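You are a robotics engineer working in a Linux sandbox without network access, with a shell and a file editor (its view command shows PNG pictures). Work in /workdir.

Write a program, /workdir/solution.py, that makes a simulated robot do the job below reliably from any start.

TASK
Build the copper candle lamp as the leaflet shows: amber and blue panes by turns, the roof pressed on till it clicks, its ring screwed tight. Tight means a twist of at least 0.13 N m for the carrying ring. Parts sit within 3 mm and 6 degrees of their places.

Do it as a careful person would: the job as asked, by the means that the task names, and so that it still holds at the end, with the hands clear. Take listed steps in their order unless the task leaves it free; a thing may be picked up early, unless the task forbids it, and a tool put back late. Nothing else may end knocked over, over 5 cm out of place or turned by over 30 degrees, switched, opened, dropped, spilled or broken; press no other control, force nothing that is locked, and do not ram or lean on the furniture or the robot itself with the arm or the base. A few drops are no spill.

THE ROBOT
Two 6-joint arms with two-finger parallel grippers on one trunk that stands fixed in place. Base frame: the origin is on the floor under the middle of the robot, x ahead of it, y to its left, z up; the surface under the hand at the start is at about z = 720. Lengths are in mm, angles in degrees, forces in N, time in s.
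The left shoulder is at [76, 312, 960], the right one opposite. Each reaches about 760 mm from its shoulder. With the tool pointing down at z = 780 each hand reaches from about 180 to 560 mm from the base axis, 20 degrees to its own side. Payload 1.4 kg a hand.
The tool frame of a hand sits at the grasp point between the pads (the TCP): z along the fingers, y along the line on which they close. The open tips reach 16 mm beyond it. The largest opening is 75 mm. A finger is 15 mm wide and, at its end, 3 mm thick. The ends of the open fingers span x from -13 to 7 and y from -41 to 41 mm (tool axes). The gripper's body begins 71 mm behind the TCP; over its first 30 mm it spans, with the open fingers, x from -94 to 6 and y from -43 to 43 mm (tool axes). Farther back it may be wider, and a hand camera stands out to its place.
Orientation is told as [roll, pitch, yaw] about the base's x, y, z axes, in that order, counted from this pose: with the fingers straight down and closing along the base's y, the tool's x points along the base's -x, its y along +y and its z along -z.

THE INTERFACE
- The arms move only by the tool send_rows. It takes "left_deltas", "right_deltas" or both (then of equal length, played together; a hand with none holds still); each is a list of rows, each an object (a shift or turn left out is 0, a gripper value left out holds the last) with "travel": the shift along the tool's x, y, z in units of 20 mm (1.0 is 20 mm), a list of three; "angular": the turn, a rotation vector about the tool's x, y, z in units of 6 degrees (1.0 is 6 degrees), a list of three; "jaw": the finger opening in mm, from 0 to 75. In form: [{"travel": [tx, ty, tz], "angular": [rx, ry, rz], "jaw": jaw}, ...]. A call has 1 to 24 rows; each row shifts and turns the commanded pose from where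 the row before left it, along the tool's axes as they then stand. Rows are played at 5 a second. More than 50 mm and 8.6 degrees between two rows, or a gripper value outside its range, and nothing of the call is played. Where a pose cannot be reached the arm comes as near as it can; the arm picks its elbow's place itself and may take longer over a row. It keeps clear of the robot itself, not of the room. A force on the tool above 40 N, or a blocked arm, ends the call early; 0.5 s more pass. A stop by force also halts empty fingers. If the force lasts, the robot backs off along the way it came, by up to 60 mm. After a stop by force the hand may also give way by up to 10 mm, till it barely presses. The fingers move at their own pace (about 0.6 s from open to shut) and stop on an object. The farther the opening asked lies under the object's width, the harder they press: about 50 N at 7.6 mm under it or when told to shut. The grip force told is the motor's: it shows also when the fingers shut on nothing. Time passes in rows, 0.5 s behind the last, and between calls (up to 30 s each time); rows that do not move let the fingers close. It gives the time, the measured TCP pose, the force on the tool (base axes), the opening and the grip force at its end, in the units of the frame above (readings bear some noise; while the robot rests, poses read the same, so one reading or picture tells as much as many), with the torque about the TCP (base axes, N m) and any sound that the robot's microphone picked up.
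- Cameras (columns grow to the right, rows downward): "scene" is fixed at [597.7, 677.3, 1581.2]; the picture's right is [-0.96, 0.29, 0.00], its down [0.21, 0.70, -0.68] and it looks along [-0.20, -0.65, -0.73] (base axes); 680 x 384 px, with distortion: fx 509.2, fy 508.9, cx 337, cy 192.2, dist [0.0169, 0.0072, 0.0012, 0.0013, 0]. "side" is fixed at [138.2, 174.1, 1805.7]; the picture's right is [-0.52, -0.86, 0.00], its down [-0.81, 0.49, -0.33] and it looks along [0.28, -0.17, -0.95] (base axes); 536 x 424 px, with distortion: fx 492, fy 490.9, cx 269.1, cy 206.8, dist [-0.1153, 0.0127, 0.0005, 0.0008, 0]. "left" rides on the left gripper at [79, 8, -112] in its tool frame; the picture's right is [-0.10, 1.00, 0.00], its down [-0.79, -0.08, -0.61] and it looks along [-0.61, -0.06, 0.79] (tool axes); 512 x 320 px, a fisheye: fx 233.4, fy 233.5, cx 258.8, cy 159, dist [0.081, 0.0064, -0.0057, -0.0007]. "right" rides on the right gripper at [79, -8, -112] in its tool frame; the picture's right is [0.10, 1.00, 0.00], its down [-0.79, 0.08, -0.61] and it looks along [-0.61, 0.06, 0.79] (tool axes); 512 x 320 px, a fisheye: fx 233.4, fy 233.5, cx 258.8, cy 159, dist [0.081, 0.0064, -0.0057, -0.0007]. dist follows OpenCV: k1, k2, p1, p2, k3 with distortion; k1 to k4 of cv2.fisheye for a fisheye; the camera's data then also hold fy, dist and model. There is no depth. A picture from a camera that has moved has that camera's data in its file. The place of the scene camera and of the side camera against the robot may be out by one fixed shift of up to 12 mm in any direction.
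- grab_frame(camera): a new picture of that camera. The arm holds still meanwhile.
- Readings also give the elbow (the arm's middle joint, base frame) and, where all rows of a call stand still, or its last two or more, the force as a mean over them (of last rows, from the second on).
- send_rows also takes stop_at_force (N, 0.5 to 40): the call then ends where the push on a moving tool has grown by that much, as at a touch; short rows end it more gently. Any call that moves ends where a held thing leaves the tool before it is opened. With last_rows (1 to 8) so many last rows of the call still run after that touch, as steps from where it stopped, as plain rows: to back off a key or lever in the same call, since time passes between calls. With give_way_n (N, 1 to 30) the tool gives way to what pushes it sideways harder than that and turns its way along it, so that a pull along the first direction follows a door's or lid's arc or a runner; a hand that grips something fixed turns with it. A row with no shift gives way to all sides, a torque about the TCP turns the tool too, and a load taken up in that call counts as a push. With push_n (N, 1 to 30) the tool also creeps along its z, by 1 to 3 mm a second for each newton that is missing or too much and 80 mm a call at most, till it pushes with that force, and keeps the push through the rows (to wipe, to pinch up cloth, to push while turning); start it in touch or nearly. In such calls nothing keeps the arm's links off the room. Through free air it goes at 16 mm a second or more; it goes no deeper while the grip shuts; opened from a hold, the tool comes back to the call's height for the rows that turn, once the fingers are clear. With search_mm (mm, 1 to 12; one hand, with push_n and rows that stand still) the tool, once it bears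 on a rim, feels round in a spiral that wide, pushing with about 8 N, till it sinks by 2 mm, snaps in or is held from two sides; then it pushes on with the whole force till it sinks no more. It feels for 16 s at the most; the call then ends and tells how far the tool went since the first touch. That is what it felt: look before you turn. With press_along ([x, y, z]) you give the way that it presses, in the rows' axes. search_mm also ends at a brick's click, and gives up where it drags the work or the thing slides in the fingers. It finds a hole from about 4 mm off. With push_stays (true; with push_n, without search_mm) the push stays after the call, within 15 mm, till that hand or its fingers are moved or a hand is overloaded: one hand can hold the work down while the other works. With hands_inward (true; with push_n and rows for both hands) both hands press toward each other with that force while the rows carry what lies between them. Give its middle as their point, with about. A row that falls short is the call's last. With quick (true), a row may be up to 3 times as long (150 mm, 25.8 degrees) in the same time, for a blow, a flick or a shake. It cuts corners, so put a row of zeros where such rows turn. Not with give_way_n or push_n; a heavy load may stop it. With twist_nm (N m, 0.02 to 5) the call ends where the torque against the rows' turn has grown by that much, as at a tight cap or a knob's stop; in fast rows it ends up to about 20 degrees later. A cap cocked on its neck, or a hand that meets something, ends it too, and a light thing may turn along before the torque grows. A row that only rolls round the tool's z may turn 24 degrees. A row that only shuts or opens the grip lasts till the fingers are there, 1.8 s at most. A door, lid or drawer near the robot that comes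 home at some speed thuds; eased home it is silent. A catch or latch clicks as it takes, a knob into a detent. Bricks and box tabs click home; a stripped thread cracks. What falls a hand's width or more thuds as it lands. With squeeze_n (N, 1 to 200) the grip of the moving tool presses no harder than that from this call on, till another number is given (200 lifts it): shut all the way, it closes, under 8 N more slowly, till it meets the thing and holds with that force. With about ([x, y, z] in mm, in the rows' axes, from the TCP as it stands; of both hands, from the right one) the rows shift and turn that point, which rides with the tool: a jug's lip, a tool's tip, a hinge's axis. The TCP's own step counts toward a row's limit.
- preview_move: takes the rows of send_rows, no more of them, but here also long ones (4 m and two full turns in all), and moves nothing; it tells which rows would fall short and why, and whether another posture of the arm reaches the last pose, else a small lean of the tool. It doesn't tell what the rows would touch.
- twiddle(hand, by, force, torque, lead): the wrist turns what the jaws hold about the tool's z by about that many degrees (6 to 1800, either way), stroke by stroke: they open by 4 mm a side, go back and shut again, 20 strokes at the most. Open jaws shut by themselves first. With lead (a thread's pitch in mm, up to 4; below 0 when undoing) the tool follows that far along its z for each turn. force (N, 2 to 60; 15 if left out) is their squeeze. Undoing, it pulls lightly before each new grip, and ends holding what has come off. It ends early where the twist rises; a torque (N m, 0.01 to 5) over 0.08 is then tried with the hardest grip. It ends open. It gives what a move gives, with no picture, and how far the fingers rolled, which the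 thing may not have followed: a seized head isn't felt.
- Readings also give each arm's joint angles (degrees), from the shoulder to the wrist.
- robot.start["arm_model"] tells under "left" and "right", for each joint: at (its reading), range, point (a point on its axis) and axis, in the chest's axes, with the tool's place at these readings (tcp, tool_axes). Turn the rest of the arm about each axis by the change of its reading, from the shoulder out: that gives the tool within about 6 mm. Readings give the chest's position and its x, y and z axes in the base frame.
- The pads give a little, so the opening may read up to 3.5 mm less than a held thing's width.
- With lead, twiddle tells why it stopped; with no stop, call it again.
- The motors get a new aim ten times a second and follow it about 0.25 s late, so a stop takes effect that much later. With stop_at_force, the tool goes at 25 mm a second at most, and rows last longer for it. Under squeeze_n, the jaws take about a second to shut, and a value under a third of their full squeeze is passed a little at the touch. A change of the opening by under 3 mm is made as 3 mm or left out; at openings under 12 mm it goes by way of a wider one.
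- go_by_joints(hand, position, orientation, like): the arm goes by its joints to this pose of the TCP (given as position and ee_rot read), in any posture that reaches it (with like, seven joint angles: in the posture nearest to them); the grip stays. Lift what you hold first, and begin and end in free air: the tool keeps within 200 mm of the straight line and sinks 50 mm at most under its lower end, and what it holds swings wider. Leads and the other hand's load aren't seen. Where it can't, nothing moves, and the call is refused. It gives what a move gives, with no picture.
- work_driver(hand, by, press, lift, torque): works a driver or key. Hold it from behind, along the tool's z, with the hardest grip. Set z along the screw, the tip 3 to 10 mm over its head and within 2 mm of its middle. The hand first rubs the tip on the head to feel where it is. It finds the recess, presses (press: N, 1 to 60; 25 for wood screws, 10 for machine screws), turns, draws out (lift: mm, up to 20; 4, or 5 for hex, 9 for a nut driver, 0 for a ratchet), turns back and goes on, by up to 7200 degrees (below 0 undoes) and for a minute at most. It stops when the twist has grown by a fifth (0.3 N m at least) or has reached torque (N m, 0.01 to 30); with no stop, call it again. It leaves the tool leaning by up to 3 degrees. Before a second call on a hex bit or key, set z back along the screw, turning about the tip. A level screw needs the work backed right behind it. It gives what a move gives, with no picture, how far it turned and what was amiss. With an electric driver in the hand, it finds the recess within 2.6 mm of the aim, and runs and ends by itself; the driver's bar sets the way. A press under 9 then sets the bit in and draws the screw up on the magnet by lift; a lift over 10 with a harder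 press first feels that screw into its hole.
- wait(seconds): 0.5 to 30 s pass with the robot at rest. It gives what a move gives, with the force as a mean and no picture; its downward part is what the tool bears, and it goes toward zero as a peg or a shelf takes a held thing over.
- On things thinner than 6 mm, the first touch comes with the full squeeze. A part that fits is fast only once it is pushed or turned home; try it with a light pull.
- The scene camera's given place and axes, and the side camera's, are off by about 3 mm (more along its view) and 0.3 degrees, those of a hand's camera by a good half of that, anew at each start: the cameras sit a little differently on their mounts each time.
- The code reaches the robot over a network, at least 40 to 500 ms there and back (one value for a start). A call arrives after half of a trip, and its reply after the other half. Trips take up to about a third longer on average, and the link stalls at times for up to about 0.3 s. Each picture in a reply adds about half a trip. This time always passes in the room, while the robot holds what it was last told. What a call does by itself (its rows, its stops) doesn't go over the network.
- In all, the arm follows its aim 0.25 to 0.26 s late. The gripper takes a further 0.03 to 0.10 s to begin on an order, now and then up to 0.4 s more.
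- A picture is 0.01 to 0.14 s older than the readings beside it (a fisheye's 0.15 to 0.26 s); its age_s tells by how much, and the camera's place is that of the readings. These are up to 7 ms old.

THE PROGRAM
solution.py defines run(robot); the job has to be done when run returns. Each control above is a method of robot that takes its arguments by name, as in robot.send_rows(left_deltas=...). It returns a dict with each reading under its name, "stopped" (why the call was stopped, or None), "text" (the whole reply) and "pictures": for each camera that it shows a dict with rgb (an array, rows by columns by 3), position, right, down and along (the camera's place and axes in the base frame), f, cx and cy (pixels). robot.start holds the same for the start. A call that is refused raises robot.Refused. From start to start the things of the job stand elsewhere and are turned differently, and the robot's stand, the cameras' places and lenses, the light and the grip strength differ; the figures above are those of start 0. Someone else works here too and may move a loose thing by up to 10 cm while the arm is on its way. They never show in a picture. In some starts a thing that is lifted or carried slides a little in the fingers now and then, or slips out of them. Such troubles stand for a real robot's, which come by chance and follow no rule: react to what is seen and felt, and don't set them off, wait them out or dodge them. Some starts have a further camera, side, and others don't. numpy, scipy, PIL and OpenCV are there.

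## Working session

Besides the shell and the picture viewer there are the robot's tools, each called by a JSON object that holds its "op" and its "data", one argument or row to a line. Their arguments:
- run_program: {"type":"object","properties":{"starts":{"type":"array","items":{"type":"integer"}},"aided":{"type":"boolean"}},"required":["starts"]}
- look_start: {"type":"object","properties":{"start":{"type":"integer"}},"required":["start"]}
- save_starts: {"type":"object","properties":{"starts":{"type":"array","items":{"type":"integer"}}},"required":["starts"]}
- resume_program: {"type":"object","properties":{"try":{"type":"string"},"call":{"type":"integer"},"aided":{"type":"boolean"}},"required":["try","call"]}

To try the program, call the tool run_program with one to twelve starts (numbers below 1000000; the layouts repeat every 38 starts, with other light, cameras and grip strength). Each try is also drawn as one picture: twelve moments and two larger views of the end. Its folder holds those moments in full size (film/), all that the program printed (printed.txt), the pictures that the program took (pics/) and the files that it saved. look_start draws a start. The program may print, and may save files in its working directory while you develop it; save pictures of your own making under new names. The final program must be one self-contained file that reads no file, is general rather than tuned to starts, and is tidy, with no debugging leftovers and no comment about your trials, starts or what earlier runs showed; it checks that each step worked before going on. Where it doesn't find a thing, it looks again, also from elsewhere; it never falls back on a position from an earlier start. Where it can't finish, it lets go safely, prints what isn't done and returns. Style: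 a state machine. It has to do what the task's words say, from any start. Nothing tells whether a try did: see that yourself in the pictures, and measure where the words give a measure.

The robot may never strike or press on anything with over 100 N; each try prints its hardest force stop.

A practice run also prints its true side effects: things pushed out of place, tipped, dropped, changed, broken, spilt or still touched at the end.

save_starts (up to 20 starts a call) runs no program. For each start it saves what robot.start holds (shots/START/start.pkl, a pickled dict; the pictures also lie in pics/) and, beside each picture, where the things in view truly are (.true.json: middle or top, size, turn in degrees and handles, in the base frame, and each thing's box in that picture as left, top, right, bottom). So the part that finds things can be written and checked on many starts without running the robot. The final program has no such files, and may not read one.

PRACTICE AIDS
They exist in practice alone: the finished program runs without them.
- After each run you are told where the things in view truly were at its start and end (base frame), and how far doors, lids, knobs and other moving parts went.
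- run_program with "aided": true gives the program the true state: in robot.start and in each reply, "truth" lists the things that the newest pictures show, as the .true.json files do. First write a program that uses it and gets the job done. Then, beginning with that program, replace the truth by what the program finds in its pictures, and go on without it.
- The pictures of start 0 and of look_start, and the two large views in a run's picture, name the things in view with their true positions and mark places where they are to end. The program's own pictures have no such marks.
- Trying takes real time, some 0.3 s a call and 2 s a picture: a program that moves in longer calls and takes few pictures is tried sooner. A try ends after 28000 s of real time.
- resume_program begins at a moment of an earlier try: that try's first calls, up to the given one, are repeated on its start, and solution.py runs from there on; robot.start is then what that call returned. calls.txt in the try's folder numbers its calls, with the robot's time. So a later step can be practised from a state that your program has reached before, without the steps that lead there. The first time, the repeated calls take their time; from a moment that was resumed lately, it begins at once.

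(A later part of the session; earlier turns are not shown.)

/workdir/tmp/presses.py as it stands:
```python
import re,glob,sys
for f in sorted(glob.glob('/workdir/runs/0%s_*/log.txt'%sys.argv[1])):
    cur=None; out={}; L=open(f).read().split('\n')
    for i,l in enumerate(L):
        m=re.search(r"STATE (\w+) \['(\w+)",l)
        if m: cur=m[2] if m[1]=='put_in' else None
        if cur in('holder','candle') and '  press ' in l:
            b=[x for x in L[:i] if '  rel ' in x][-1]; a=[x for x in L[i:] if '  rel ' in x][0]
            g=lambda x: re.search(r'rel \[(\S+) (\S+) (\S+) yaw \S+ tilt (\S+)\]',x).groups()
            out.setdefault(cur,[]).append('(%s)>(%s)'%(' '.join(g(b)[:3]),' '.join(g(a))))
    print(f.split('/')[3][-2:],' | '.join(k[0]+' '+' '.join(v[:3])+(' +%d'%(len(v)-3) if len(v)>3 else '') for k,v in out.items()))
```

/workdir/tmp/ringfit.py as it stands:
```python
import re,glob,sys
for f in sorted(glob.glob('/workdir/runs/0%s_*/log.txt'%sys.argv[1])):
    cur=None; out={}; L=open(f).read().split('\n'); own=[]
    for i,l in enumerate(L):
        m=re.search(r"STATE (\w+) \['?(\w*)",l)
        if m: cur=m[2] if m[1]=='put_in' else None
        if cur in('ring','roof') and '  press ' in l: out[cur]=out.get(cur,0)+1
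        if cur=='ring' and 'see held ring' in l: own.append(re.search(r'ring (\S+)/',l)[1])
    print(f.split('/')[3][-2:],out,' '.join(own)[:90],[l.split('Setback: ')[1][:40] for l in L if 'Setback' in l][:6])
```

{"op": "run_program", "data": {
  "starts": [88,89,102,103,104,105,106,107,108,109,110,111]
}}

```text
start 88: the program ran to its end; ended at 828 s after 537 calls; force stops 0; side effects: none; picture: runs/046_start88/film.png
truly, at the start (base frame, mm): copper frame middle [364.0, 62.0, 780.0], turned 24.0 degrees; candle holder middle [247.0, 263.0, 743.0], turned 94.0 degrees; short candle middle [216.0, 70.0, 750.0], turned 133.0 degrees; amber pane middle [335.0, 329.0, 777.0], turned -91.0 degrees; blue pane middle [334.0, 243.0, 777.0], turned -91.0 degrees; amber pane middle [384.0, 242.0, 777.0], turned -91.0 degrees; blue pane middle [385.0, 328.0, 777.0], turned -91.0 degrees; amber pane middle [435.0, 328.0, 777.0], turned -91.0 degrees; blue pane middle [434.0, 242.0, 777.0], turned -91.0 degrees; copper roof middle [451.0, -133.0, 765.0], turned 177.0 degrees; carrying ring middle [349.0, -257.0, 728.0], turned -149.0 degrees; pane rack middle [384.0, 285.0, 732.0], turned -91.0 degrees; cedar rail middle [445.0, 540.0, 801.0], turned -90.0 degrees; button peg middle [340.0, 540.0, 748.0], turned 180.0 degrees; button peg middle [390.0, 540.0, 748.0], turned 180.0 degrees; cedar rail middle [505.0, 540.0, 801.0], turned -90.0 degrees
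truly, at the end (base frame, mm): copper frame middle [373.0, 63.0, 780.0], turned 9.0 degrees; candle holder middle [372.0, 63.0, 756.0], turned 102.0 degrees; short candle middle [372.0, 63.0, 791.0], turned 151.0 degrees; amber pane middle [331.0, 30.0, 789.0], turned 129.0 degrees; blue pane middle [414.0, 97.0, 789.0], turned 129.0 degrees; amber pane middle [364.0, 117.0, 789.0], turned -171.0 degrees; blue pane middle [381.0, 10.0, 789.0], turned -171.0 degrees; amber pane middle [423.0, 44.0, 789.0], turned -111.0 degrees; blue pane middle [322.0, 83.0, 789.0], turned -111.0 degrees; copper roof middle [373.0, 63.0, 877.0], turned -171.0 degrees; carrying ring middle [373.0, 63.0, 940.0], turned 149.0 degrees; cedar rail middle [445.0, 540.0, 801.0], turned -90.0 degrees; button peg middle [340.0, 540.0, 748.0], turned 180.0 degrees; pane rack middle [384.0, 285.0, 732.0], turned -91.0 degrees; button peg middle [390.0, 540.0, 748.0], turned 180.0 degrees; cedar rail middle [505.0, 540.0, 801.0], turned -90.0 degrees

start 89: the program ran to its end; ended at 804 s after 524 calls; force stops 0; side effects: none; picture: runs/046_start89/film.png
truly, at the start (base frame, mm): copper frame middle [322.0, -3.0, 780.0], turned -118.0 degrees; candle holder middle [399.0, -228.0, 743.0], turned 95.0 degrees; short candle middle [410.0, 147.0, 750.0], turned -34.0 degrees; amber pane middle [429.0, 335.0, 777.0], turned -101.0 degrees; blue pane middle [413.0, 251.0, 777.0], turned -101.0 degrees; amber pane middle [462.0, 242.0, 777.0], turned -101.0 degrees; blue pane middle [478.0, 326.0, 777.0], turned -101.0 degrees; amber pane middle [527.0, 317.0, 777.0], turned -101.0 degrees; blue pane middle [511.0, 232.0, 777.0], turned -101.0 degrees; copper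 roof middle [527.0, -86.0, 765.0], turned -94.0 degrees; carrying ring middle [385.0, -146.0, 728.0], turned -77.0 degrees; pane rack middle [470.0, 284.0, 732.0], turned -101.0 degrees
truly, at the end (base frame, mm): copper frame middle [323.0, 1.0, 780.0], turned -137.0 degrees; candle holder middle [323.0, 1.0, 756.0], turned 142.0 degrees; short candle middle [323.0, 1.0, 791.0], turned -70.0 degrees; amber pane middle [376.0, 13.0, 789.0], turned -77.0 degrees; blue pane middle [271.0, -12.0, 789.0], turned -77.0 degrees; amber pane middle [307.0, -51.0, 789.0], turned 163.0 degrees; blue pane middle [360.0, -39.0, 789.0], turned -137.0 degrees; amber pane middle [286.0, 40.0, 789.0], turned -137.0 degrees; blue pane middle [339.0, 52.0, 789.0], turned 163.0 degrees; copper roof middle [323.0, 1.0, 877.0], turned -77.0 degrees; carrying ring middle [323.0, 1.0, 940.0], turned -47.0 degrees; pane rack middle [470.0, 284.0, 732.0], turned -101.0 degrees; button peg middle [390.0, 640.0, 748.0], turned 180.0 degrees; cedar rail middle [495.0, 640.0, 801.0], turned -90.0 degrees; button peg middle [440.0, 640.0, 748.0], turned 180.0 degrees; cedar rail middle [555.0, 640.0, 801.0], turned -90.0 degrees

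start 102: the program ran to its end; ended at 1010 s after 573 calls; force stops 0; side effects: none; picture: runs/046_start102/film.png
truly, at the start (base frame, mm): copper frame middle [506.0, 14.0, 780.0], turned -84.0 degrees; candle holder middle [321.0, -2.0, 743.0], turned -9.0 degrees; short candle middle [320.0, 118.0, 750.0], turned -141.0 degrees; amber pane middle [462.0, 277.0, 777.0], turned -109.0 degrees; blue pane middle [433.0, 196.0, 777.0], turned -109.0 degrees; amber pane middle [481.0, 179.0, 777.0], turned -109.0 degrees; blue pane middle [509.0, 260.0, 777.0], turned -109.0 degrees; amber pane middle [556.0, 244.0, 777.0], turned -109.0 degrees; blue pane middle [528.0, 163.0, 777.0], turned -109.0 degrees; copper roof middle [477.0, -313.0, 765.0], turned 157.0 degrees; carrying ring middle [484.0, -126.0, 728.0], turned 177.0 degrees; pane rack middle [495.0, 220.0, 732.0], turned -109.0 degrees; button peg middle [390.0, 490.0, 748.0], turned 180.0 degrees; button peg middle [440.0, 490.0, 748.0], turned 180.0 degrees; cedar rail middle [495.0, 490.0, 801.0], turned -90.0 degrees; rail rack middle [475.0, 490.0, 733.0], turned -90.0 degrees
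truly, at the end (base frame, mm): copper frame middle [376.0, 60.0, 780.0], turned -83.0 degrees; candle holder middle [375.0, 60.0, 756.0], turned -66.0 degrees; short candle middle [375.0, 60.0, 791.0], turned -82.0 degrees; amber pane middle [355.0, 10.0, 789.0], turned 157.0 degrees; blue pane middle [322.0, 53.0, 789.0], turned -83.0 degrees; amber pane middle [429.0, 67.0, 789.0], turned -83.0 degrees; blue pane middle [409.0, 17.0, 789.0], turned -143.0 degrees; amber pane middle [343.0, 103.0, 789.0], turned -143.0 degrees; blue pane middle [397.0, 110.0, 789.0], turned 157.0 degrees; copper roof middle [376.0, 60.0, 877.0], turned -143.0 degrees; carrying ring middle [376.0, 60.0, 940.0], turned 103.0 degrees; button peg middle [390.0, 490.0, 748.0], turned 180.0 degrees; cedar rail middle [495.0, 490.0, 801.0], turned -90.0 degrees; rail rack middle [475.0, 490.0, 733.0], turned -90.0 degrees; cedar rail middle [555.0, 490.0, 801.0], turned -90.0 degrees; pane rack middle [495.0, 220.0, 732.0], turned -109.0 degrees

start 103: the program ran to its end; ended at 924 s after 603 calls; force stops 0; side effects: none; picture: runs/046_start103/film.png
truly, at the start (base frame, mm): copper frame middle [486.0, 77.0, 780.0], turned 1.0 degrees; candle holder middle [390.0, -161.0, 743.0], turned 160.0 degrees; short candle middle [358.0, 219.0, 750.0], turned 76.0 degrees; amber pane middle [470.0, 321.0, 777.0], turned -89.0 degrees; blue pane middle [472.0, 235.0, 777.0], turned -89.0 degrees; amber pane middle [522.0, 236.0, 777.0], turned -89.0 degrees; blue pane middle [520.0, 322.0, 777.0], turned -89.0 degrees; amber pane middle [570.0, 323.0, 777.0], turned -89.0 degrees; blue pane middle [572.0, 237.0, 777.0], turned -89.0 degrees; copper roof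 middle [514.0, -211.0, 765.0], turned -95.0 degrees; carrying ring middle [452.0, -64.0, 728.0], turned -48.0 degrees; pane rack middle [521.0, 279.0, 732.0], turned -89.0 degrees; button peg middle [390.0, 540.0, 748.0], turned 180.0 degrees; button peg middle [440.0, 540.0, 748.0], turned 180.0 degrees; cedar rail middle [495.0, 540.0, 801.0], turned -90.0 degrees; rail rack middle [475.0, 540.0, 733.0], turned -90.0 degrees
truly, at the end (base frame, mm): copper frame middle [398.0, 81.0, 780.0], turned -20.0 degrees; candle holder middle [397.0, 80.0, 756.0], turned 171.0 degrees; short candle middle [397.0, 80.0, 791.0], turned 36.0 degrees; amber pane middle [380.0, 30.0, 789.0], turned 160.0 degrees; blue pane middle [417.0, 132.0, 789.0], turned 160.0 degrees; amber pane middle [364.0, 122.0, 789.0], turned -140.0 degrees; blue pane middle [345.0, 71.0, 789.0], turned -80.0 degrees; amber pane middle [451.0, 90.0, 789.0], turned -80.0 degrees; blue pane middle [433.0, 39.0, 789.0], turned -140.0 degrees; copper roof middle [398.0, 81.0, 877.0], turned -20.0 degrees; carrying ring middle [398.0, 81.0, 940.0], turned -10.0 degrees; button peg middle [390.0, 540.0, 748.0], turned 180.0 degrees; cedar rail middle [495.0, 540.0, 801.0], turned -90.0 degrees; button peg middle [440.0, 540.0, 748.0], turned 180.0 degrees; rail rack middle [475.0, 540.0, 733.0], turned -90.0 degrees; cedar rail middle [555.0, 540.0, 801.0], turned -90.0 degrees

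start 104: the program ran to its end; ended at 836 s after 552 calls; force stops 0; side effects: none; picture: runs/046_start104/film.png
truly, at the start (base frame, mm): copper frame middle [431.0, -26.0, 780.0], turned -134.0 degrees; candle holder middle [359.0, -195.0, 743.0], turned -33.0 degrees; short candle middle [505.0, 132.0, 750.0], turned 18.0 degrees; amber pane middle [412.0, 357.0, 777.0], turned -118.0 degrees; blue pane middle [371.0, 282.0, 777.0], turned -118.0 degrees; amber pane middle [415.0, 258.0, 777.0], turned -118.0 degrees; blue pane middle [456.0, 334.0, 777.0], turned -118.0 degrees; amber pane middle [500.0, 310.0, 777.0], turned -118.0 degrees; blue pane middle [459.0, 234.0, 777.0], turned -118.0 degrees; copper roof middle [668.0, -203.0, 765.0], turned 97.0 degrees; carrying ring middle [444.0, -214.0, 728.0], turned 43.0 degrees; button peg middle [440.0, 540.0, 748.0], turned 180.0 degrees; button peg middle [490.0, 540.0, 748.0], turned 180.0 degrees; cedar rail middle [545.0, 540.0, 801.0], turned -90.0 degrees; drilled stile middle [390.0, 800.0, 738.0], turned -90.0 degrees; rail rack middle [525.0, 540.0, 733.0], turned -90.0 degrees
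truly, at the end (base frame, mm): copper frame middle [434.0, -28.0, 780.0], turned -149.0 degrees; candle holder middle [434.0, -28.0, 756.0], turned -14.0 degrees; short candle middle [434.0, -28.0, 791.0], turned -17.0 degrees; amber pane middle [463.0, -74.0, 789.0], turned -149.0 degrees; blue pane middle [488.0, -26.0, 789.0], turned -88.0 degrees; amber pane middle [460.0, 20.0, 789.0], turned 151.0 degrees; blue pane middle [405.0, 18.0, 789.0], turned -149.0 degrees; amber pane middle [380.0, -30.0, 789.0], turned -88.0 degrees; blue pane middle [409.0, -76.0, 789.0], turned 151.0 degrees; copper roof middle [434.0, -28.0, 877.0], turned 152.0 degrees; carrying ring middle [434.0, -28.0, 940.0], turned 161.0 degrees; pane rack middle [436.0, 296.0, 732.0], turned -118.0 degrees; button peg middle [440.0, 540.0, 748.0], turned 180.0 degrees; button peg middle [490.0, 540.0, 748.0], turned 180.0 degrees; cedar rail middle [545.0, 540.0, 801.0], turned -90.0 degrees; rail rack middle [525.0, 540.0, 733.0], turned -90.0 degrees

start 105: the program ran to its end; ended at 952 s after 592 calls; force stops 0; side effects: none; picture: runs/046_start105/film.png
truly, at the start (base frame, mm): copper frame middle [449.0, -63.0, 780.0], turned -179.0 degrees; candle holder middle [387.0, 59.0, 743.0], turned -130.0 degrees; short candle middle [417.0, 206.0, 750.0], turned 125.0 degrees; amber pane middle [482.0, 222.0, 777.0], turned -97.0 degrees; blue pane middle [473.0, 137.0, 777.0], turned -97.0 degrees; amber pane middle [522.0, 131.0, 777.0], turned -97.0 degrees; blue pane middle [532.0, 217.0, 777.0], turned -97.0 degrees; amber pane middle [582.0, 211.0, 777.0], turned -97.0 degrees; blue pane middle [572.0, 125.0, 777.0], turned -97.0 degrees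; copper roof middle [571.0, -239.0, 765.0], turned -85.0 degrees; carrying ring middle [413.0, -191.0, 728.0], turned -169.0 degrees; pane rack middle [527.0, 174.0, 732.0], turned -97.0 degrees; button peg middle [440.0, 490.0, 748.0], turned 180.0 degrees; button peg middle [490.0, 490.0, 748.0], turned 180.0 degrees; cedar rail middle [545.0, 490.0, 801.0], turned -90.0 degrees; rail rack middle [525.0, 490.0, 733.0], turned -90.0 degrees
truly, at the end (base frame, mm): copper frame middle [383.0, 29.0, 780.0], turned 151.0 degrees; candle holder middle [383.0, 28.0, 756.0], turned 179.0 degrees; short candle middle [383.0, 28.0, 791.0], turned 76.0 degrees; amber pane middle [329.0, 27.0, 789.0], turned -89.0 degrees; blue pane middle [437.0, 30.0, 789.0], turned -89.0 degrees; amber pane middle [411.0, -18.0, 789.0], turned -149.0 degrees; blue pane middle [357.0, -19.0, 789.0], turned 151.0 degrees; amber pane middle [409.0, 76.0, 789.0], turned -29.0 degrees; blue pane middle [355.0, 75.0, 789.0], turned -149.0 degrees; copper roof middle [383.0, 29.0, 877.0], turned -89.0 degrees; carrying ring middle [383.0, 29.0, 940.0], turned 150.0 degrees; button peg middle [440.0, 490.0, 748.0], turned 180.0 degrees; button peg middle [490.0, 490.0, 748.0], turned 180.0 degrees; cedar rail middle [545.0, 490.0, 801.0], turned -90.0 degrees; rail rack middle [525.0, 490.0, 733.0], turned -90.0 degrees; cedar rail middle [605.0, 490.0, 801.0], turned -90.0 degrees

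start 106: the program ran to its end; ended at 597 s after 354 calls; force stops 0; side effects: none; picture: runs/046_start106/film.png
truly, at the start (base frame, mm): copper frame middle [548.0, 29.0, 780.0], turned -113.0 degrees; candle holder middle [389.0, -70.0, 743.0], turned 152.0 degrees; short candle middle [353.0, 49.0, 750.0], turned -158.0 degrees; amber pane middle [415.0, 278.0, 777.0], turned -85.0 degrees; blue pane middle [422.0, 192.0, 777.0], turned -85.0 degrees; amber pane middle [472.0, 197.0, 777.0], turned -85.0 degrees; blue pane middle [464.0, 283.0, 777.0], turned -85.0 degrees; amber pane middle [514.0, 287.0, 777.0], turned -85.0 degrees; blue pane middle [522.0, 202.0, 777.0], turned -85.0 degrees; copper roof middle [544.0, -181.0, 765.0], turned -91.0 degrees; carrying ring middle [422.0, -157.0, 728.0], turned 113.0 degrees; button peg middle [440.0, 540.0, 748.0], turned 180.0 degrees; button peg middle [490.0, 540.0, 748.0], turned 180.0 degrees; cedar rail middle [545.0, 540.0, 801.0], turned -90.0 degrees; rail rack middle [525.0, 540.0, 733.0], turned -90.0 degrees; pane rack middle [468.0, 240.0, 732.0], turned -85.0 degrees
truly, at the end (base frame, mm): copper frame middle [386.0, 55.0, 780.0], turned -125.0 degrees; candle holder middle [387.0, 55.0, 756.0], turned 161.0 degrees; short candle middle [387.0, 55.0, 791.0], turned 126.0 degrees; amber pane middle [391.0, 109.0, 789.0], turned 175.0 degrees; blue pane middle [422.0, 192.0, 777.0], turned -85.0 degrees; amber pane middle [475.0, 196.0, 793.0], turned -85.0 degrees; blue pane middle [464.0, 283.0, 777.0], turned -85.0 degrees; amber pane middle [431.0, 24.0, 789.0], turned -125.0 degrees; blue pane middle [522.0, 202.0, 777.0], turned -85.0 degrees; copper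 roof middle [544.0, -181.0, 765.0], turned -91.0 degrees; carrying ring middle [422.0, -157.0, 728.0], turned 113.0 degrees; button peg middle [440.0, 540.0, 748.0], turned 180.0 degrees; pane rack middle [468.0, 240.0, 732.0], turned -85.0 degrees; button peg middle [490.0, 540.0, 748.0], turned 180.0 degrees; cedar rail middle [545.0, 540.0, 801.0], turned -90.0 degrees; rail rack middle [525.0, 540.0, 733.0], turned -90.0 degrees

start 107: the program ran to its end; ended at 754 s after 385 calls; force stops 0; side effects: none; picture: runs/046_start107/film.png
truly, at the start (base frame, mm): copper frame middle [525.0, -90.0, 780.0], turned 173.0 degrees; candle holder middle [448.0, -383.0, 743.0], turned -115.0 degrees; short candle middle [555.0, 18.0, 750.0], turned -96.0 degrees; amber pane middle [438.0, 227.0, 777.0], turned -88.0 degrees; blue pane middle [440.0, 141.0, 777.0], turned -88.0 degrees; amber pane middle [490.0, 143.0, 777.0], turned -88.0 degrees; blue pane middle [488.0, 228.0, 777.0], turned -88.0 degrees; amber pane middle [538.0, 230.0, 777.0], turned -88.0 degrees; blue pane middle [540.0, 144.0, 777.0], turned -88.0 degrees; copper roof middle [613.0, -290.0, 765.0], turned -84.0 degrees; carrying ring middle [452.0, -288.0, 745.0], turned -80.0 degrees; pane rack middle [489.0, 185.0, 732.0], turned -88.0 degrees; button peg middle [490.0, 440.0, 748.0], turned 180.0 degrees; button peg middle [540.0, 440.0, 748.0], turned 180.0 degrees; cedar rail middle [595.0, 440.0, 801.0], turned -90.0 degrees; rail rack middle [575.0, 440.0, 733.0], turned -90.0 degrees
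truly, at the end (base frame, mm): copper frame middle [525.0, -90.0, 780.0], turned 173.0 degrees; candle holder middle [448.0, -383.0, 743.0], turned -115.0 degrees; short candle middle [555.0, 18.0, 750.0], turned -96.0 degrees; amber pane middle [438.0, 227.0, 777.0], turned -88.0 degrees; blue pane middle [440.0, 141.0, 777.0], turned -88.0 degrees; amber pane middle [490.0, 143.0, 777.0], turned -88.0 degrees; blue pane middle [488.0, 228.0, 777.0], turned -88.0 degrees; amber pane middle [538.0, 230.0, 777.0], turned -88.0 degrees; blue pane middle [540.0, 144.0, 777.0], turned -88.0 degrees; copper roof middle [613.0, -290.0, 765.0], turned -84.0 degrees; carrying ring middle [452.0, -288.0, 745.0], turned -80.0 degrees; button peg middle [490.0, 440.0, 748.0], turned 180.0 degrees; button peg middle [540.0, 440.0, 748.0], turned 180.0 degrees; cedar rail middle [595.0, 440.0, 801.0], turned -90.0 degrees; pane rack middle [489.0, 185.0, 732.0], turned -88.0 degrees; rail rack middle [575.0, 440.0, 733.0], turned -90.0 degrees

start 108: the program ran to its end; ended at 877 s after 579 calls; force stops 0; side effects: none; picture: runs/046_start108/film.png
truly, at the start (base frame, mm): copper frame middle [452.0, -39.0, 780.0], turned -89.0 degrees; candle holder middle [349.0, -200.0, 743.0], turned -2.0 degrees; short candle middle [385.0, 88.0, 750.0], turned -62.0 degrees; amber pane middle [433.0, 265.0, 777.0], turned -95.0 degrees; blue pane middle [424.0, 179.0, 777.0], turned -95.0 degrees; amber pane middle [474.0, 174.0, 777.0], turned -95.0 degrees; blue pane middle [482.0, 260.0, 777.0], turned -95.0 degrees; amber pane middle [532.0, 255.0, 777.0], turned -95.0 degrees; blue pane middle [524.0, 169.0, 777.0], turned -95.0 degrees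; copper roof middle [504.0, -226.0, 765.0], turned -82.0 degrees; carrying ring middle [309.0, -23.0, 728.0], turned 87.0 degrees; pane rack middle [478.0, 217.0, 732.0], turned -95.0 degrees; button peg middle [390.0, 490.0, 748.0], turned 180.0 degrees; cedar rail middle [495.0, 490.0, 801.0], turned -90.0 degrees; button peg middle [440.0, 490.0, 748.0], turned 180.0 degrees; rail rack middle [475.0, 490.0, 733.0], turned -90.0 degrees
truly, at the end (base frame, mm): copper frame middle [472.0, 20.0, 780.0], turned -89.0 degrees; candle holder middle [472.0, 20.0, 756.0], turned 95.0 degrees; short candle middle [472.0, 20.0, 791.0], turned -61.0 degrees; amber pane middle [497.0, 68.0, 789.0], turned 151.0 degrees; blue pane middle [443.0, 67.0, 789.0], turned -149.0 degrees; amber pane middle [500.0, -26.0, 789.0], turned -148.0 degrees; blue pane middle [526.0, 22.0, 789.0], turned -89.0 degrees; amber pane middle [418.0, 19.0, 789.0], turned -88.0 degrees; blue pane middle [446.0, -27.0, 789.0], turned 152.0 degrees; copper roof middle [472.0, 20.0, 877.0], turned -29.0 degrees; carrying ring middle [472.0, 20.0, 940.0], turned 151.0 degrees; button peg middle [390.0, 490.0, 748.0], turned 180.0 degrees; cedar rail middle [495.0, 490.0, 801.0], turned -90.0 degrees; button peg middle [440.0, 490.0, 748.0], turned 180.0 degrees; cedar rail middle [555.0, 490.0, 801.0], turned -90.0 degrees; rail rack middle [475.0, 490.0, 733.0], turned -90.0 degrees

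start 109: the program ran to its end; ended at 804 s after 517 calls; force stops 0; side effects: none; picture: runs/046_start109/film.png
truly, at the start (base frame, mm): copper frame middle [484.0, 4.0, 780.0], turned -62.0 degrees; candle holder middle [529.0, -132.0, 743.0], turned 179.0 degrees; short candle middle [365.0, 178.0, 750.0], turned -2.0 degrees; amber pane middle [474.0, 274.0, 777.0], turned -98.0 degrees; blue pane middle [462.0, 189.0, 777.0], turned -98.0 degrees; amber pane middle [512.0, 181.0, 777.0], turned -98.0 degrees; blue pane middle [524.0, 267.0, 777.0], turned -98.0 degrees; amber pane middle [573.0, 259.0, 777.0], turned -98.0 degrees; blue pane middle [561.0, 174.0, 777.0], turned -98.0 degrees; copper roof middle [579.0, -260.0, 765.0], turned -88.0 degrees; carrying ring middle [382.0, -177.0, 728.0], turned -153.0 degrees; button peg middle [440.0, 490.0, 748.0], turned 180.0 degrees; button peg middle [490.0, 490.0, 748.0], turned 180.0 degrees; cedar rail middle [545.0, 490.0, 801.0], turned -90.0 degrees; drilled stile middle [390.0, 750.0, 738.0], turned -90.0 degrees; rail rack middle [525.0, 490.0, 733.0], turned -90.0 degrees
truly, at the end (base frame, mm): copper frame middle [385.0, 59.0, 780.0], turned -84.0 degrees; candle holder middle [385.0, 58.0, 756.0], turned 154.0 degrees; short candle middle [385.0, 58.0, 791.0], turned -38.0 degrees; amber pane middle [353.0, 103.0, 789.0], turned -144.0 degrees; blue pane middle [331.0, 53.0, 789.0], turned -84.0 degrees; amber pane middle [363.0, 10.0, 789.0], turned 156.0 degrees; blue pane middle [406.0, 109.0, 789.0], turned 156.0 degrees; amber pane middle [439.0, 65.0, 789.0], turned -84.0 degrees; blue pane middle [417.0, 16.0, 789.0], turned -144.0 degrees; copper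 roof middle [385.0, 59.0, 877.0], turned -84.0 degrees; carrying ring middle [385.0, 59.0, 940.0], turned -25.0 degrees; button peg middle [440.0, 490.0, 748.0], turned 180.0 degrees; button peg middle [490.0, 490.0, 748.0], turned 180.0 degrees; cedar rail middle [545.0, 490.0, 801.0], turned -90.0 degrees; rail rack middle [525.0, 490.0, 733.0], turned -90.0 degrees; pane rack middle [518.0, 224.0, 732.0], turned -98.0 degrees

start 110: the program ran to its end; ended at 883 s after 593 calls; force stops 0; side effects: none; picture: runs/046_start110/film.png
truly, at the start (base frame, mm): copper frame middle [543.0, 5.0, 780.0], turned -110.0 degrees; candle holder middle [380.0, -190.0, 743.0], turned -86.0 degrees; short candle middle [355.0, 107.0, 750.0], turned 141.0 degrees; amber pane middle [497.0, 296.0, 777.0], turned -108.0 degrees; blue pane middle [470.0, 214.0, 777.0], turned -108.0 degrees; amber pane middle [518.0, 199.0, 777.0], turned -108.0 degrees; blue pane middle [545.0, 281.0, 777.0], turned -108.0 degrees; amber pane middle [592.0, 265.0, 777.0], turned -108.0 degrees; blue pane middle [565.0, 183.0, 777.0], turned -108.0 degrees; copper roof middle [557.0, -216.0, 765.0], turned -103.0 degrees; carrying ring middle [381.0, -24.0, 728.0], turned 106.0 degrees; pane rack middle [531.0, 240.0, 732.0], turned -108.0 degrees; button peg middle [440.0, 490.0, 748.0], turned 180.0 degrees; button peg middle [490.0, 490.0, 748.0], turned 180.0 degrees; cedar rail middle [545.0, 490.0, 801.0], turned -90.0 degrees; rail rack middle [525.0, 490.0, 733.0], turned -90.0 degrees
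truly, at the end (base frame, mm): copper frame middle [493.0, 44.0, 780.0], turned -136.0 degrees; candle holder middle [493.0, 43.0, 756.0], turned -53.0 degrees; short candle middle [493.0, 43.0, 791.0], turned 175.0 degrees; amber pane middle [530.0, 4.0, 789.0], turned -136.0 degrees; blue pane middle [478.0, -8.0, 789.0], turned 164.0 degrees; amber pane middle [440.0, 30.0, 789.0], turned -76.0 degrees; blue pane middle [455.0, 83.0, 789.0], turned -136.0 degrees; amber pane middle [508.0, 95.0, 789.0], turned 164.0 degrees; blue pane middle [546.0, 56.0, 789.0], turned -76.0 degrees; copper roof middle [493.0, 44.0, 877.0], turned -16.0 degrees; carrying ring middle [493.0, 44.0, 940.0], turned 163.0 degrees; button peg middle [440.0, 490.0, 748.0], turned 180.0 degrees; button peg middle [490.0, 490.0, 748.0], turned 180.0 degrees; cedar rail middle [545.0, 490.0, 801.0], turned -90.0 degrees; rail rack middle [525.0, 490.0, 733.0], turned -90.0 degrees; pane rack middle [531.0, 240.0, 732.0], turned -108.0 degrees

start 111: the program ran to its end; ended at 911 s after 639 calls; force stops 0; side effects: none; picture: runs/046_start111/film.png
truly, at the start (base frame, mm): copper frame middle [457.0, -40.0, 780.0], turned -164.0 degrees; candle holder middle [302.0, -92.0, 743.0], turned -65.0 degrees; short candle middle [323.0, 156.0, 750.0], turned -102.0 degrees; amber pane middle [416.0, 198.0, 777.0], turned -79.0 degrees; blue pane middle [432.0, 114.0, 777.0], turned -79.0 degrees; amber pane middle [481.0, 123.0, 777.0], turned -79.0 degrees; blue pane middle [465.0, 208.0, 777.0], turned -79.0 degrees; amber pane middle [514.0, 217.0, 777.0], turned -79.0 degrees; blue pane middle [530.0, 132.0, 777.0], turned -79.0 degrees; copper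 roof middle [491.0, -369.0, 765.0], turned -80.0 degrees; carrying ring middle [353.0, -282.0, 728.0], turned 166.0 degrees; pane rack middle [473.0, 165.0, 732.0], turned -79.0 degrees; button peg middle [390.0, 440.0, 748.0], turned 180.0 degrees; cedar rail middle [495.0, 440.0, 801.0], turned -90.0 degrees; button peg middle [440.0, 440.0, 748.0], turned 180.0 degrees; rail rack middle [475.0, 440.0, 733.0], turned -90.0 degrees
truly, at the end (base frame, mm): copper frame middle [340.0, 3.0, 780.0], turned -156.0 degrees; candle holder middle [340.0, 4.0, 756.0], turned -10.0 degrees; short candle middle [339.0, 4.0, 791.0], turned -69.0 degrees; amber pane middle [394.0, -2.0, 789.0], turned -95.0 degrees; blue pane middle [286.0, 8.0, 789.0], turned -95.0 degrees; amber pane middle [318.0, 52.0, 789.0], turned -155.0 degrees; blue pane middle [372.0, 47.0, 789.0], turned 144.0 degrees; amber pane middle [309.0, -41.0, 789.0], turned 144.0 degrees; blue pane middle [363.0, -46.0, 789.0], turned -155.0 degrees; copper roof middle [340.0, 3.0, 877.0], turned -36.0 degrees; carrying ring middle [340.0, 3.0, 940.0], turned 154.0 degrees; button peg middle [390.0, 440.0, 748.0], turned 180.0 degrees; cedar rail middle [495.0, 440.0, 801.0], turned -90.0 degrees; button peg middle [440.0, 440.0, 748.0], turned 180.0 degrees; rail rack middle [475.0, 440.0, 733.0], turned -90.0 degrees; cedar rail middle [555.0, 440.0, 801.0], turned -90.0 degrees
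```

```bash
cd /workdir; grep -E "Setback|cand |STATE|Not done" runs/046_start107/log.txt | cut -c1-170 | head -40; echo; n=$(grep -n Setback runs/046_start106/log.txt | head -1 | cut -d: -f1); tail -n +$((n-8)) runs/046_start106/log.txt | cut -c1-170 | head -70
```

```text
[0] STATE survey ['holder'] none t=0
[43] cand roof 20 [(0.67, 0.92, 604, -305, 0), (0.4, 0.88, 604, -305, 0), (0.37, 0.87, 604, -305, 0)]
[43] cand rack 20 [(0.6, 0.93, 490, 170, 0), (0.36, 0.77, 442, 170, 0), (0.29, 0.69, 539, 168, 0)]
[43] cand holder 20 [(0.46, 0.77, 439, -397, 0), (0.27, 0.53, 442, -418, 95), (0.23, 0.79, 439, -397, 0)]
[43] cand ring 20 [(0.33, 0.87, 445, -298, 0), (0.11, 0.35, 437, -288, 102), (0.08, 0.23, 447, -287, 102)]
[43] cand candle 20 [(0.2, 0.47, 478, 445, 89), (0.18, 0.42, 586, 448, 89), (0.13, 0.42, 544, 420, 90)]
[46] cand candle 21 [(0.2, 0.47, 478, 445, 89), (0.16, 0.38, 587, 442, 89), (0.1, 0.36, 477, 430, 89)]
[49] cand candle 22 [(0.21, 0.47, 478, 445, 89), (0.15, 0.38, 587, 442, 89), (0.1, 0.36, 477, 430, 89)]
[51] cand candle 23 [(0.2, 0.44, 488, 451, 89), (0.17, 0.43, 589, 443, 90), (0.1, 0.34, 637, 390, 89)]
[53] Setback: the candle is nowhere to be seen
[53] STATE recover ['holder'] none t=97
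[57] STATE survey ['holder'] none t=102
[99] cand roof 20 [(0.72, 0.93, 606, -307, 0), (0.45, 0.86, 606, -307, 0), (0.34, 0.81, 604, -308, 0)]
[99] cand rack 20 [(0.6, 0.97, 493, 168, 0), (0.35, 0.73, 443, 168, 0), (0.28, 0.61, 543, 168, 0)]
[99] cand holder 20 [(0.51, 0.79, 439, -400, 0), (0.26, 0.52, 440, -420, 95), (0.21, 0.54, 435, -384, 96)]
[99] cand ring 20 [(0.33, 0.84, 444, -302, 0), (0.11, 0.31, 438, -296, 102), (0.1, 0.41, 450, -294, 102)]
[99] cand candle 20 [(0.17, 0.34, 478, 445, 89), (0.15, 0.44, 595, 449, 90), (0.14, 0.47, 548, 423, 90)]
[101] cand candle 21 [(0.15, 0.44, 595, 449, 90), (0.12, 0.3, 482, 443, 89), (0.1, 0.5, 558, 0, 0)]
[103] cand candle 22 [(0.16, 0.44, 595, 449, 90), (0.14, 0.41, 486, 446, 90), (0.11, 0.37, 546, 417, 90)]
[105] cand candle 23 [(0.16, 0.49, 590, 445, 90), (0.16, 0.45, 488, 450, 90), (0.1, 0.37, 546, 417, 90)]
[107] Setback: the candle is nowhere to be seen
[107] STATE recover ['holder'] none t=200
[111] STATE survey ['holder'] none t=205
[153] cand roof 20 [(0.72, 0.9, 605, -308, 0), (0.44, 0.92, 600, -307, 0), (0.43, 0.91, 605, -308, 0)]
[153] cand rack 20 [(0.54, 0.77, 495, 168, 0), (0.31, 0.63, 442, 164, 0), (0.24, 0.5, 546, 166, 0)]
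[153] cand holder 20 [(0.47, 0.76, 438, -400, 0), (0.24, 0.49, 442, -422, 95), (0.21, 0.57, 437, -383, 95)]
[153] cand ring 20 [(0.38, 0.88, 445, -304, 0), (0.11, 0.33, 445, -291, 102), (0.1, 0.31, 436, -293, 102)]
[153] cand candle 20 [(0.19, 0.47, 481, 440, 90), (0.14, 0.51, 557, -1, 0), (0.12, 0.38, 549, 422, 89)]
[155] cand candle 21 [(0.15, 0.47, 481, 440, 90), (0.14, 0.51, 557, -1, 0), (0.12, 0.42, 595, 437, 90)]
[157] cand candle 22 [(0.16, 0.47, 481, 440, 90), (0.14, 0.51, 557, -1, 0), (0.12, 0.41, 600, 429, 89)]
[159] cand candle 23 [(0.17, 0.47, 481, 440, 90), (0.14, 0.51, 557, -1, 0), (0.08, 0.32, 539, 394, 89)]
[161] Setback: the candle is nowhere to be seen
[161] STATE recover ['holder'] none t=308
[165] STATE survey ['holder'] none t=313
[207] cand roof 20 [(0.7, 0.94, 600, -307, 0), (0.33, 0.91, 600, -307, 0), (0.24, 0.78, 604, -309, 0)]
[207] cand rack 20 [(0.57, 0.96, 493, 168, 0), (0.3, 0.79, 442, 164, 0), (0.28, 0.69, 542, 166, 0)]
[207] cand holder 20 [(0.5, 0.78, 438, -400, 0), (0.28, 0.68, 437, -381, 95), (0.24, 0.77, 438, -397, 0)]
[207] cand ring 20 [(0.4, 0.88, 444, -304, 0), (0.1, 0.24, 447, -290, 102), (0.08, 0.31, 437, -293, 102)]
[207] cand candle 20 [(0.18, 0.38, 479, 445, 90), (0.15, 0.38, 600, 445, 90), (0.14, 0.44, 558, 0, 0)]
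[209] cand candle 21 [(0.16, 0.38, 479, 445, 90), (0.14, 0.44, 558, 0, 0), (0.14, 0.38, 600, 445, 90)]

[142]   rel [0.4 0.3 65.8 yaw -49.9 tilt 0.1] F [-2.5, 1.3, 0.1] lag [0.9 0.2 1.9] true 
[144]   see frame 0.90/0.57 [475.4 41.8 720.1 yaw -0.1 tilt 0.2] 
[144]   rel [0.3 0.3 65.9 yaw -49.9 tilt 0.1] F [-0.8, 1.2, -0.5] lag [1.6 0.  1.9] true 
[146]   see frame 0.91/0.57 [475.4 41.9 720.3 yaw -0.1 tilt 0.2] 
[146]   rel [0.2 0.2 65.7 yaw -49.9 tilt 0.1] F [1.2, 0.3, -0.5] lag [2.1 0.1 1.9] true 
[147]   press (6,) {'rows': 10, 'search_mm': 3} [2.1, -0.5, 4.9] None ['the left tool went since the first touch: [-1.2, 0.2, 0.0]']
[148]   see frame 0.92/0.56 [474.9 44.6 718.6 yaw 0.1 tilt 0.2] 
[148]   rel [0.4 -1.6 58.9 yaw -49.7 tilt 3.8] F [2.1, -0.5, 4.9] lag [0. 0. 0.] true 
[149] Setback: the candle does not go into its seat
[149] STATE recover ['candle'] candle left 0.56 meet=False spot=None t=235
[152]   jaws right 75 -> 74.9 N 0.1
[154]   see held candle 0.40/0.56 ('grip', array([-1.6, -1.6, 18.6]), 'tilt 0.6') 
[157]   jaws left 31 -> 31.2 N 0.1
[164] cand candle 3 [(0.32, 0.73, 413, -73, 0), (0.1, 0.42, 410, -53, 89), (0.08, 0.39, 406, -66, 89)]
[164] STATE choose ['candle'] candle left 0.56 meet=False spot=None t=259
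[164] STATE pick ['candle'] candle right 0.76 meet=False spot=None t=259
[166]   jaws right 42 -> 42.2 N 0.0
[168]   see candle 0.61/0.98 [414.7 -68.9 723.0 yaw 2.0 tilt 0.1] 
[170]   see candle 0.53/0.97 [413.9 -69.1 723.2 yaw 1.8 tilt 0.1] 
[172]   see candle 0.43/0.82 [413.9 -66.1 720.7 yaw -0.8 tilt 0.1] 
[174]   see candle 0.60/0.89 [413.5 -67.9 722.3 yaw -6.7 tilt 0.0] 
[175]   jaws right 0 -> 20.9 N 28.6
[177]   see held candle 0.44/0.51 ('grip', array([ 2.2,  0.4, 17. ]), 'tilt 0.1') 
[177] STATE put_in ['candle'] candle right 0.76 meet=False spot=None t=281
[179]   see frame 0.88/0.63 [475.1 43.4 721.0 yaw -0.0 tilt 0.1] 
[179]   rel [1.3 2.1 136.2 yaw -24.4 tilt 0.3] F [-3.3, -3.6, -1.9] lag [2.  0.4 3.6] true 
[181]   see frame 0.89/0.63 [475.5 43.3 721.2 yaw -0.2 tilt 0.1] 
[181]   rel [-0.6 0.4 133.1 yaw -24.4 tilt 0.3] F [1.2, 1.0, -0.3] lag [1.4 0.1 1.6] true 
[183]   see frame 0.86/0.59 [475.0 44.5 720.8 yaw -0.1 tilt 0.2] 
[183]   rel [0.5 -2.2 82.0 yaw -24.6 tilt 0.4] F [0.6, 0.2, 1.0] lag [-0.2 -0.7  2.6] true 
[185]   see frame 0.83/0.59 [474.8 45.3 720.9 yaw -0.1 tilt 0.2] 
[185]   rel [-0.4 -1.9 65.6 yaw -24.5 tilt 0.2] F [0.0, -0.2, 0.6] lag [-0.4 -0.9  2.7] true 
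[187]   see frame 0.82/0.58 [474.3 45.2 721.0 yaw -0.1 tilt 0.2] 
[187]   rel [-0.7 -2.3 64.6 yaw -24.5 tilt 0.1] F [-1.2, -1.7, -0.1] lag [-0.6 -2.3  1.8] true 
[189]   see frame 0.81/0.57 [474.4 45.5 721.0 yaw -0.1 tilt 0.1] 
[189]   rel [-0.0 1.6 63.1 yaw -24.4 tilt 0.2] F [-3.2, -3.1, -1.0] lag [-0.1 -0.5  0.1] true 
[191]   see frame 0.83/0.57 [474.7 45.3 721.6 yaw -0.1 tilt 0.1] 
[191]   rel [-0.5 -0.1 62.6 yaw -24.6 tilt 0.2] F [1.9, 1.7, 0.3] lag [-0.  -0.9 -1.2] true 
[192]   press (6,) {'rows': 10} [-0.3, 0.2, 9.9] None []
[193]   see frame 0.87/0.56 [474.7 44.8 719.6 yaw -0.2 tilt 0.1] 
[193]   rel [-1.5 -0.8 43.2 yaw -24.6 tilt 0.3] F [-0.3, 0.2, 9.9] lag [0. 0. 0.] true 
[194]   jaws right 31 -> 31.2 N 0.2
[195] STATE choose ['amber pane 1'] candle right 0.76 meet=False spot=None t=304
[195] STATE slide_frame ['amber pane 1'] frame right 0.40 meet=False spot=[390.0 48.0 720.0 yaw -7.4 tilt 0.0] t=304
[196]   jaws right 38 -> 38.0 N 0.1
[198]   see frame 0.88/0.61 [474.2 45.1 722.3 yaw -0.2 tilt 0.1] 
[200]   see frame 0.89/0.60 [473.1 44.9 721.4 yaw -0.3 tilt 0.3] 
[202]   see frame 0.92/0.59 [473.1 44.8 721.5 yaw -0.3 tilt 0.4] 
[203]   jaws right 0 -> 18.2 N 60.0
[205]   jaws right 38 -> 38.4 N 0.0
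[207]   see frame 0.88/0.59 [396.2 47.2 723.6 yaw -7.0 tilt 0.2] 
[207] STATE choose ['amber pane 1'] frame right 0.40 meet=False spot=[390.0 48.0 720.0 yaw -7.4 tilt 0.0] t=324
[207] STATE pick ['amber pane 1'] amber pane 2 left 0.39 meet=False spot=None t=324
[209]   jaws left 66 -> 66.1 N 0.1
[211]   see amber pane 2 0.92/0.71 [488.1 185.8 728.5 yaw -176.8 tilt 1.2] 
[213]   see amber pane 2 0.90/0.69 [487.7 184.7 728.5 yaw -176.5 tilt 1.0] 
[215]   see amber pane 2 0.91/0.64 [488.5 184.2 728.0 yaw -176.7 tilt 0.7] 
[216]   jaws left 0 -> 52.4 N 17.9
[217]   STOP stopped in row 9 (left hand): the held thing left the tool; the commanded pose is now the measured one
[217] Setback: the amber pane 2 has slipped out of the fingers
[217] STATE recover ['amber pane 1'] amber pane 2 left 0.39 meet=False spot=None t=345
[219]   jaws left 26 -> 25.5 N 0.1
[221]   jaws right 50 -> 50.5 N 0.1
[228] cand amber pane 2 3 [(0.64, 0.76, 485, 175, 0), (0.5, 0.83, 492, 185, 178), (0.0, 0.02, 503, 266, 89)]
[228] STATE choose ['amber pane 1'] amber pane 2 left 0.39 meet=False spot=None t=365
[228] STATE pick ['amber pane 1'] amber pane 1 left 0.00 meet=False spot=None t=365
[229]   jaws left 66 -> 65.7 N 0.0
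[231]   see amber pane 1 0.91/0.58 [531.2 274.5 728.7 yaw -177.2 tilt 1.8] 
[233]   see amber pane 1 0.89/0.57 [531.3 274.1 728.8 yaw -177.3 tilt 1.4] 
[235]   see amber pane 1 0.88/0.53 [531.9 274.5 728.8 yaw -176.8 tilt 1.0] 
```

```bash
cd /workdir; python3 tmp/ringfit.py 46 | sed 's/ 0\.[0-9][0-9]//g' | cut -c1-330; python3 tmp/presses.py 46
```

```text
02 {'roof': 1, 'ring': 1} ['the candle does not go into its seat']
03 {'roof': 1, 'ring': 1} ["the holder can't be put in as it is held"]
04 {'roof': 1, 'ring': 2} []
05 {'roof': 1, 'ring': 2} ['the holder is not where it was', 'the amber pane 1 has slipped out of the ']
06 {}  ['the candle does not go into its seat', 'the amber pane 2 has slipped out of the ', 'the amber pane 1 has slipped out of the ', 'no hand can put the amber pane 2 in', 'no hand can put the amber pane 2 in', 'no hand can put the amber pane 2 in']
07 {}  ['the candle is nowhere to be seen', 'the candle is nowhere to be seen', 'the candle is nowhere to be seen', 'the candle is nowhere to be seen', 'the candle is nowhere to be seen', 'the candle is nowhere to be seen']
08 {'roof': 1, 'ring': 1} []
09 {'roof': 1, 'ring': 1} []
10 {'roof': 1, 'ring': 3} ['the candle is not where it was', 'the candle is not where it was']
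11 {'roof': 1, 'ring': 1} ['the candle is not where it was']
88 {'roof': 1, 'ring': 1} []
89 {'roof': 1, 'ring': 2} ['the ring is not where it was', 'the ring is not where it was']
02 h (-0.3 1.0 27.6)>(0.8 -0.5 13.0 0.4) | c (-0.6 0.4 67.9)>(1.1 0.2 56.9 0.3) (-0.7 -1.0 67.1)>(-0.3 -0.6 57.0 0.3) (1.0 -0.2 67.6)>(1.5 -0.0 57.0 0.1) +2
03 h (2.6 -0.6 30.2)>(2.9 -1.9 9.7 0.8) | c (-0.9 -0.5 64.5)>(-1.3 -0.2 42.7 0.0)
04 h (-0.8 0.4 27.7)>(0.4 -0.2 13.4 0.5) | c (-0.4 0.7 64.9)>(-0.5 1.2 42.9 0.3)
05 h (-0.1 0.6 29.5)>(0.4 -0.5 12.7 0.5) | c (0.1 0.5 64.0)>(-0.1 -0.1 42.6 0.1)
06 h (-0.4 0.2 26.1)>(-0.0 -0.5 12.9 0.4) | c (0.3 0.7 64.9)>(7.0 -4.0 63.2 1.8) (-1.7 0.6 66.2)>(-1.8 0.4 58.0 0.4) (1.9 -0.8 63.7)>(1.0 -0.8 58.1 0.4) +2
07 
08 h (-1.0 -0.4 27.0)>(0.6 0.1 12.9 0.4) | c (0.3 -0.8 65.8)>(0.1 -1.0 58.5 0.1) (-2.1 -1.0 68.1)>(-1.9 -1.6 58.6 0.2) (1.7 1.2 65.8)>(1.7 0.6 41.7 0.6)
09 h (0.4 -0.5 28.1)>(0.7 -0.4 13.6 0.2) | c (-0.7 0.2 63.5)>(0.2 -0.9 42.6 0.1)
10 h (-0.2 0.4 25.8)>(0.7 0.2 12.7 0.3) | c (-0.3 -0.2 65.9)>(0.4 -0.7 42.3 0.2)
11 h (0.3 0.6 26.1)>(0.6 -0.5 12.4 0.7) | c (-1.4 1.5 63.6)>(-1.8 2.2 60.0 0.1) (-0.7 0.6 66.2)>(-0.6 1.2 59.9 0.3) (0.6 -0.8 65.3)>(-0.1 -0.1 41.9 0.2)
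88 h (-0.6 0.6 28.1)>(-0.3 0.0 13.0 0.2) | c (0.3 -0.9 66.5)>(-0.5 0.0 43.9 0.4)
89 h (-0.3 0.4 27.5)>(1.0 1.3 12.7 0.7) | c (-0.0 0.9 68.2)>(0.0 0.6 42.5 0.4)
```

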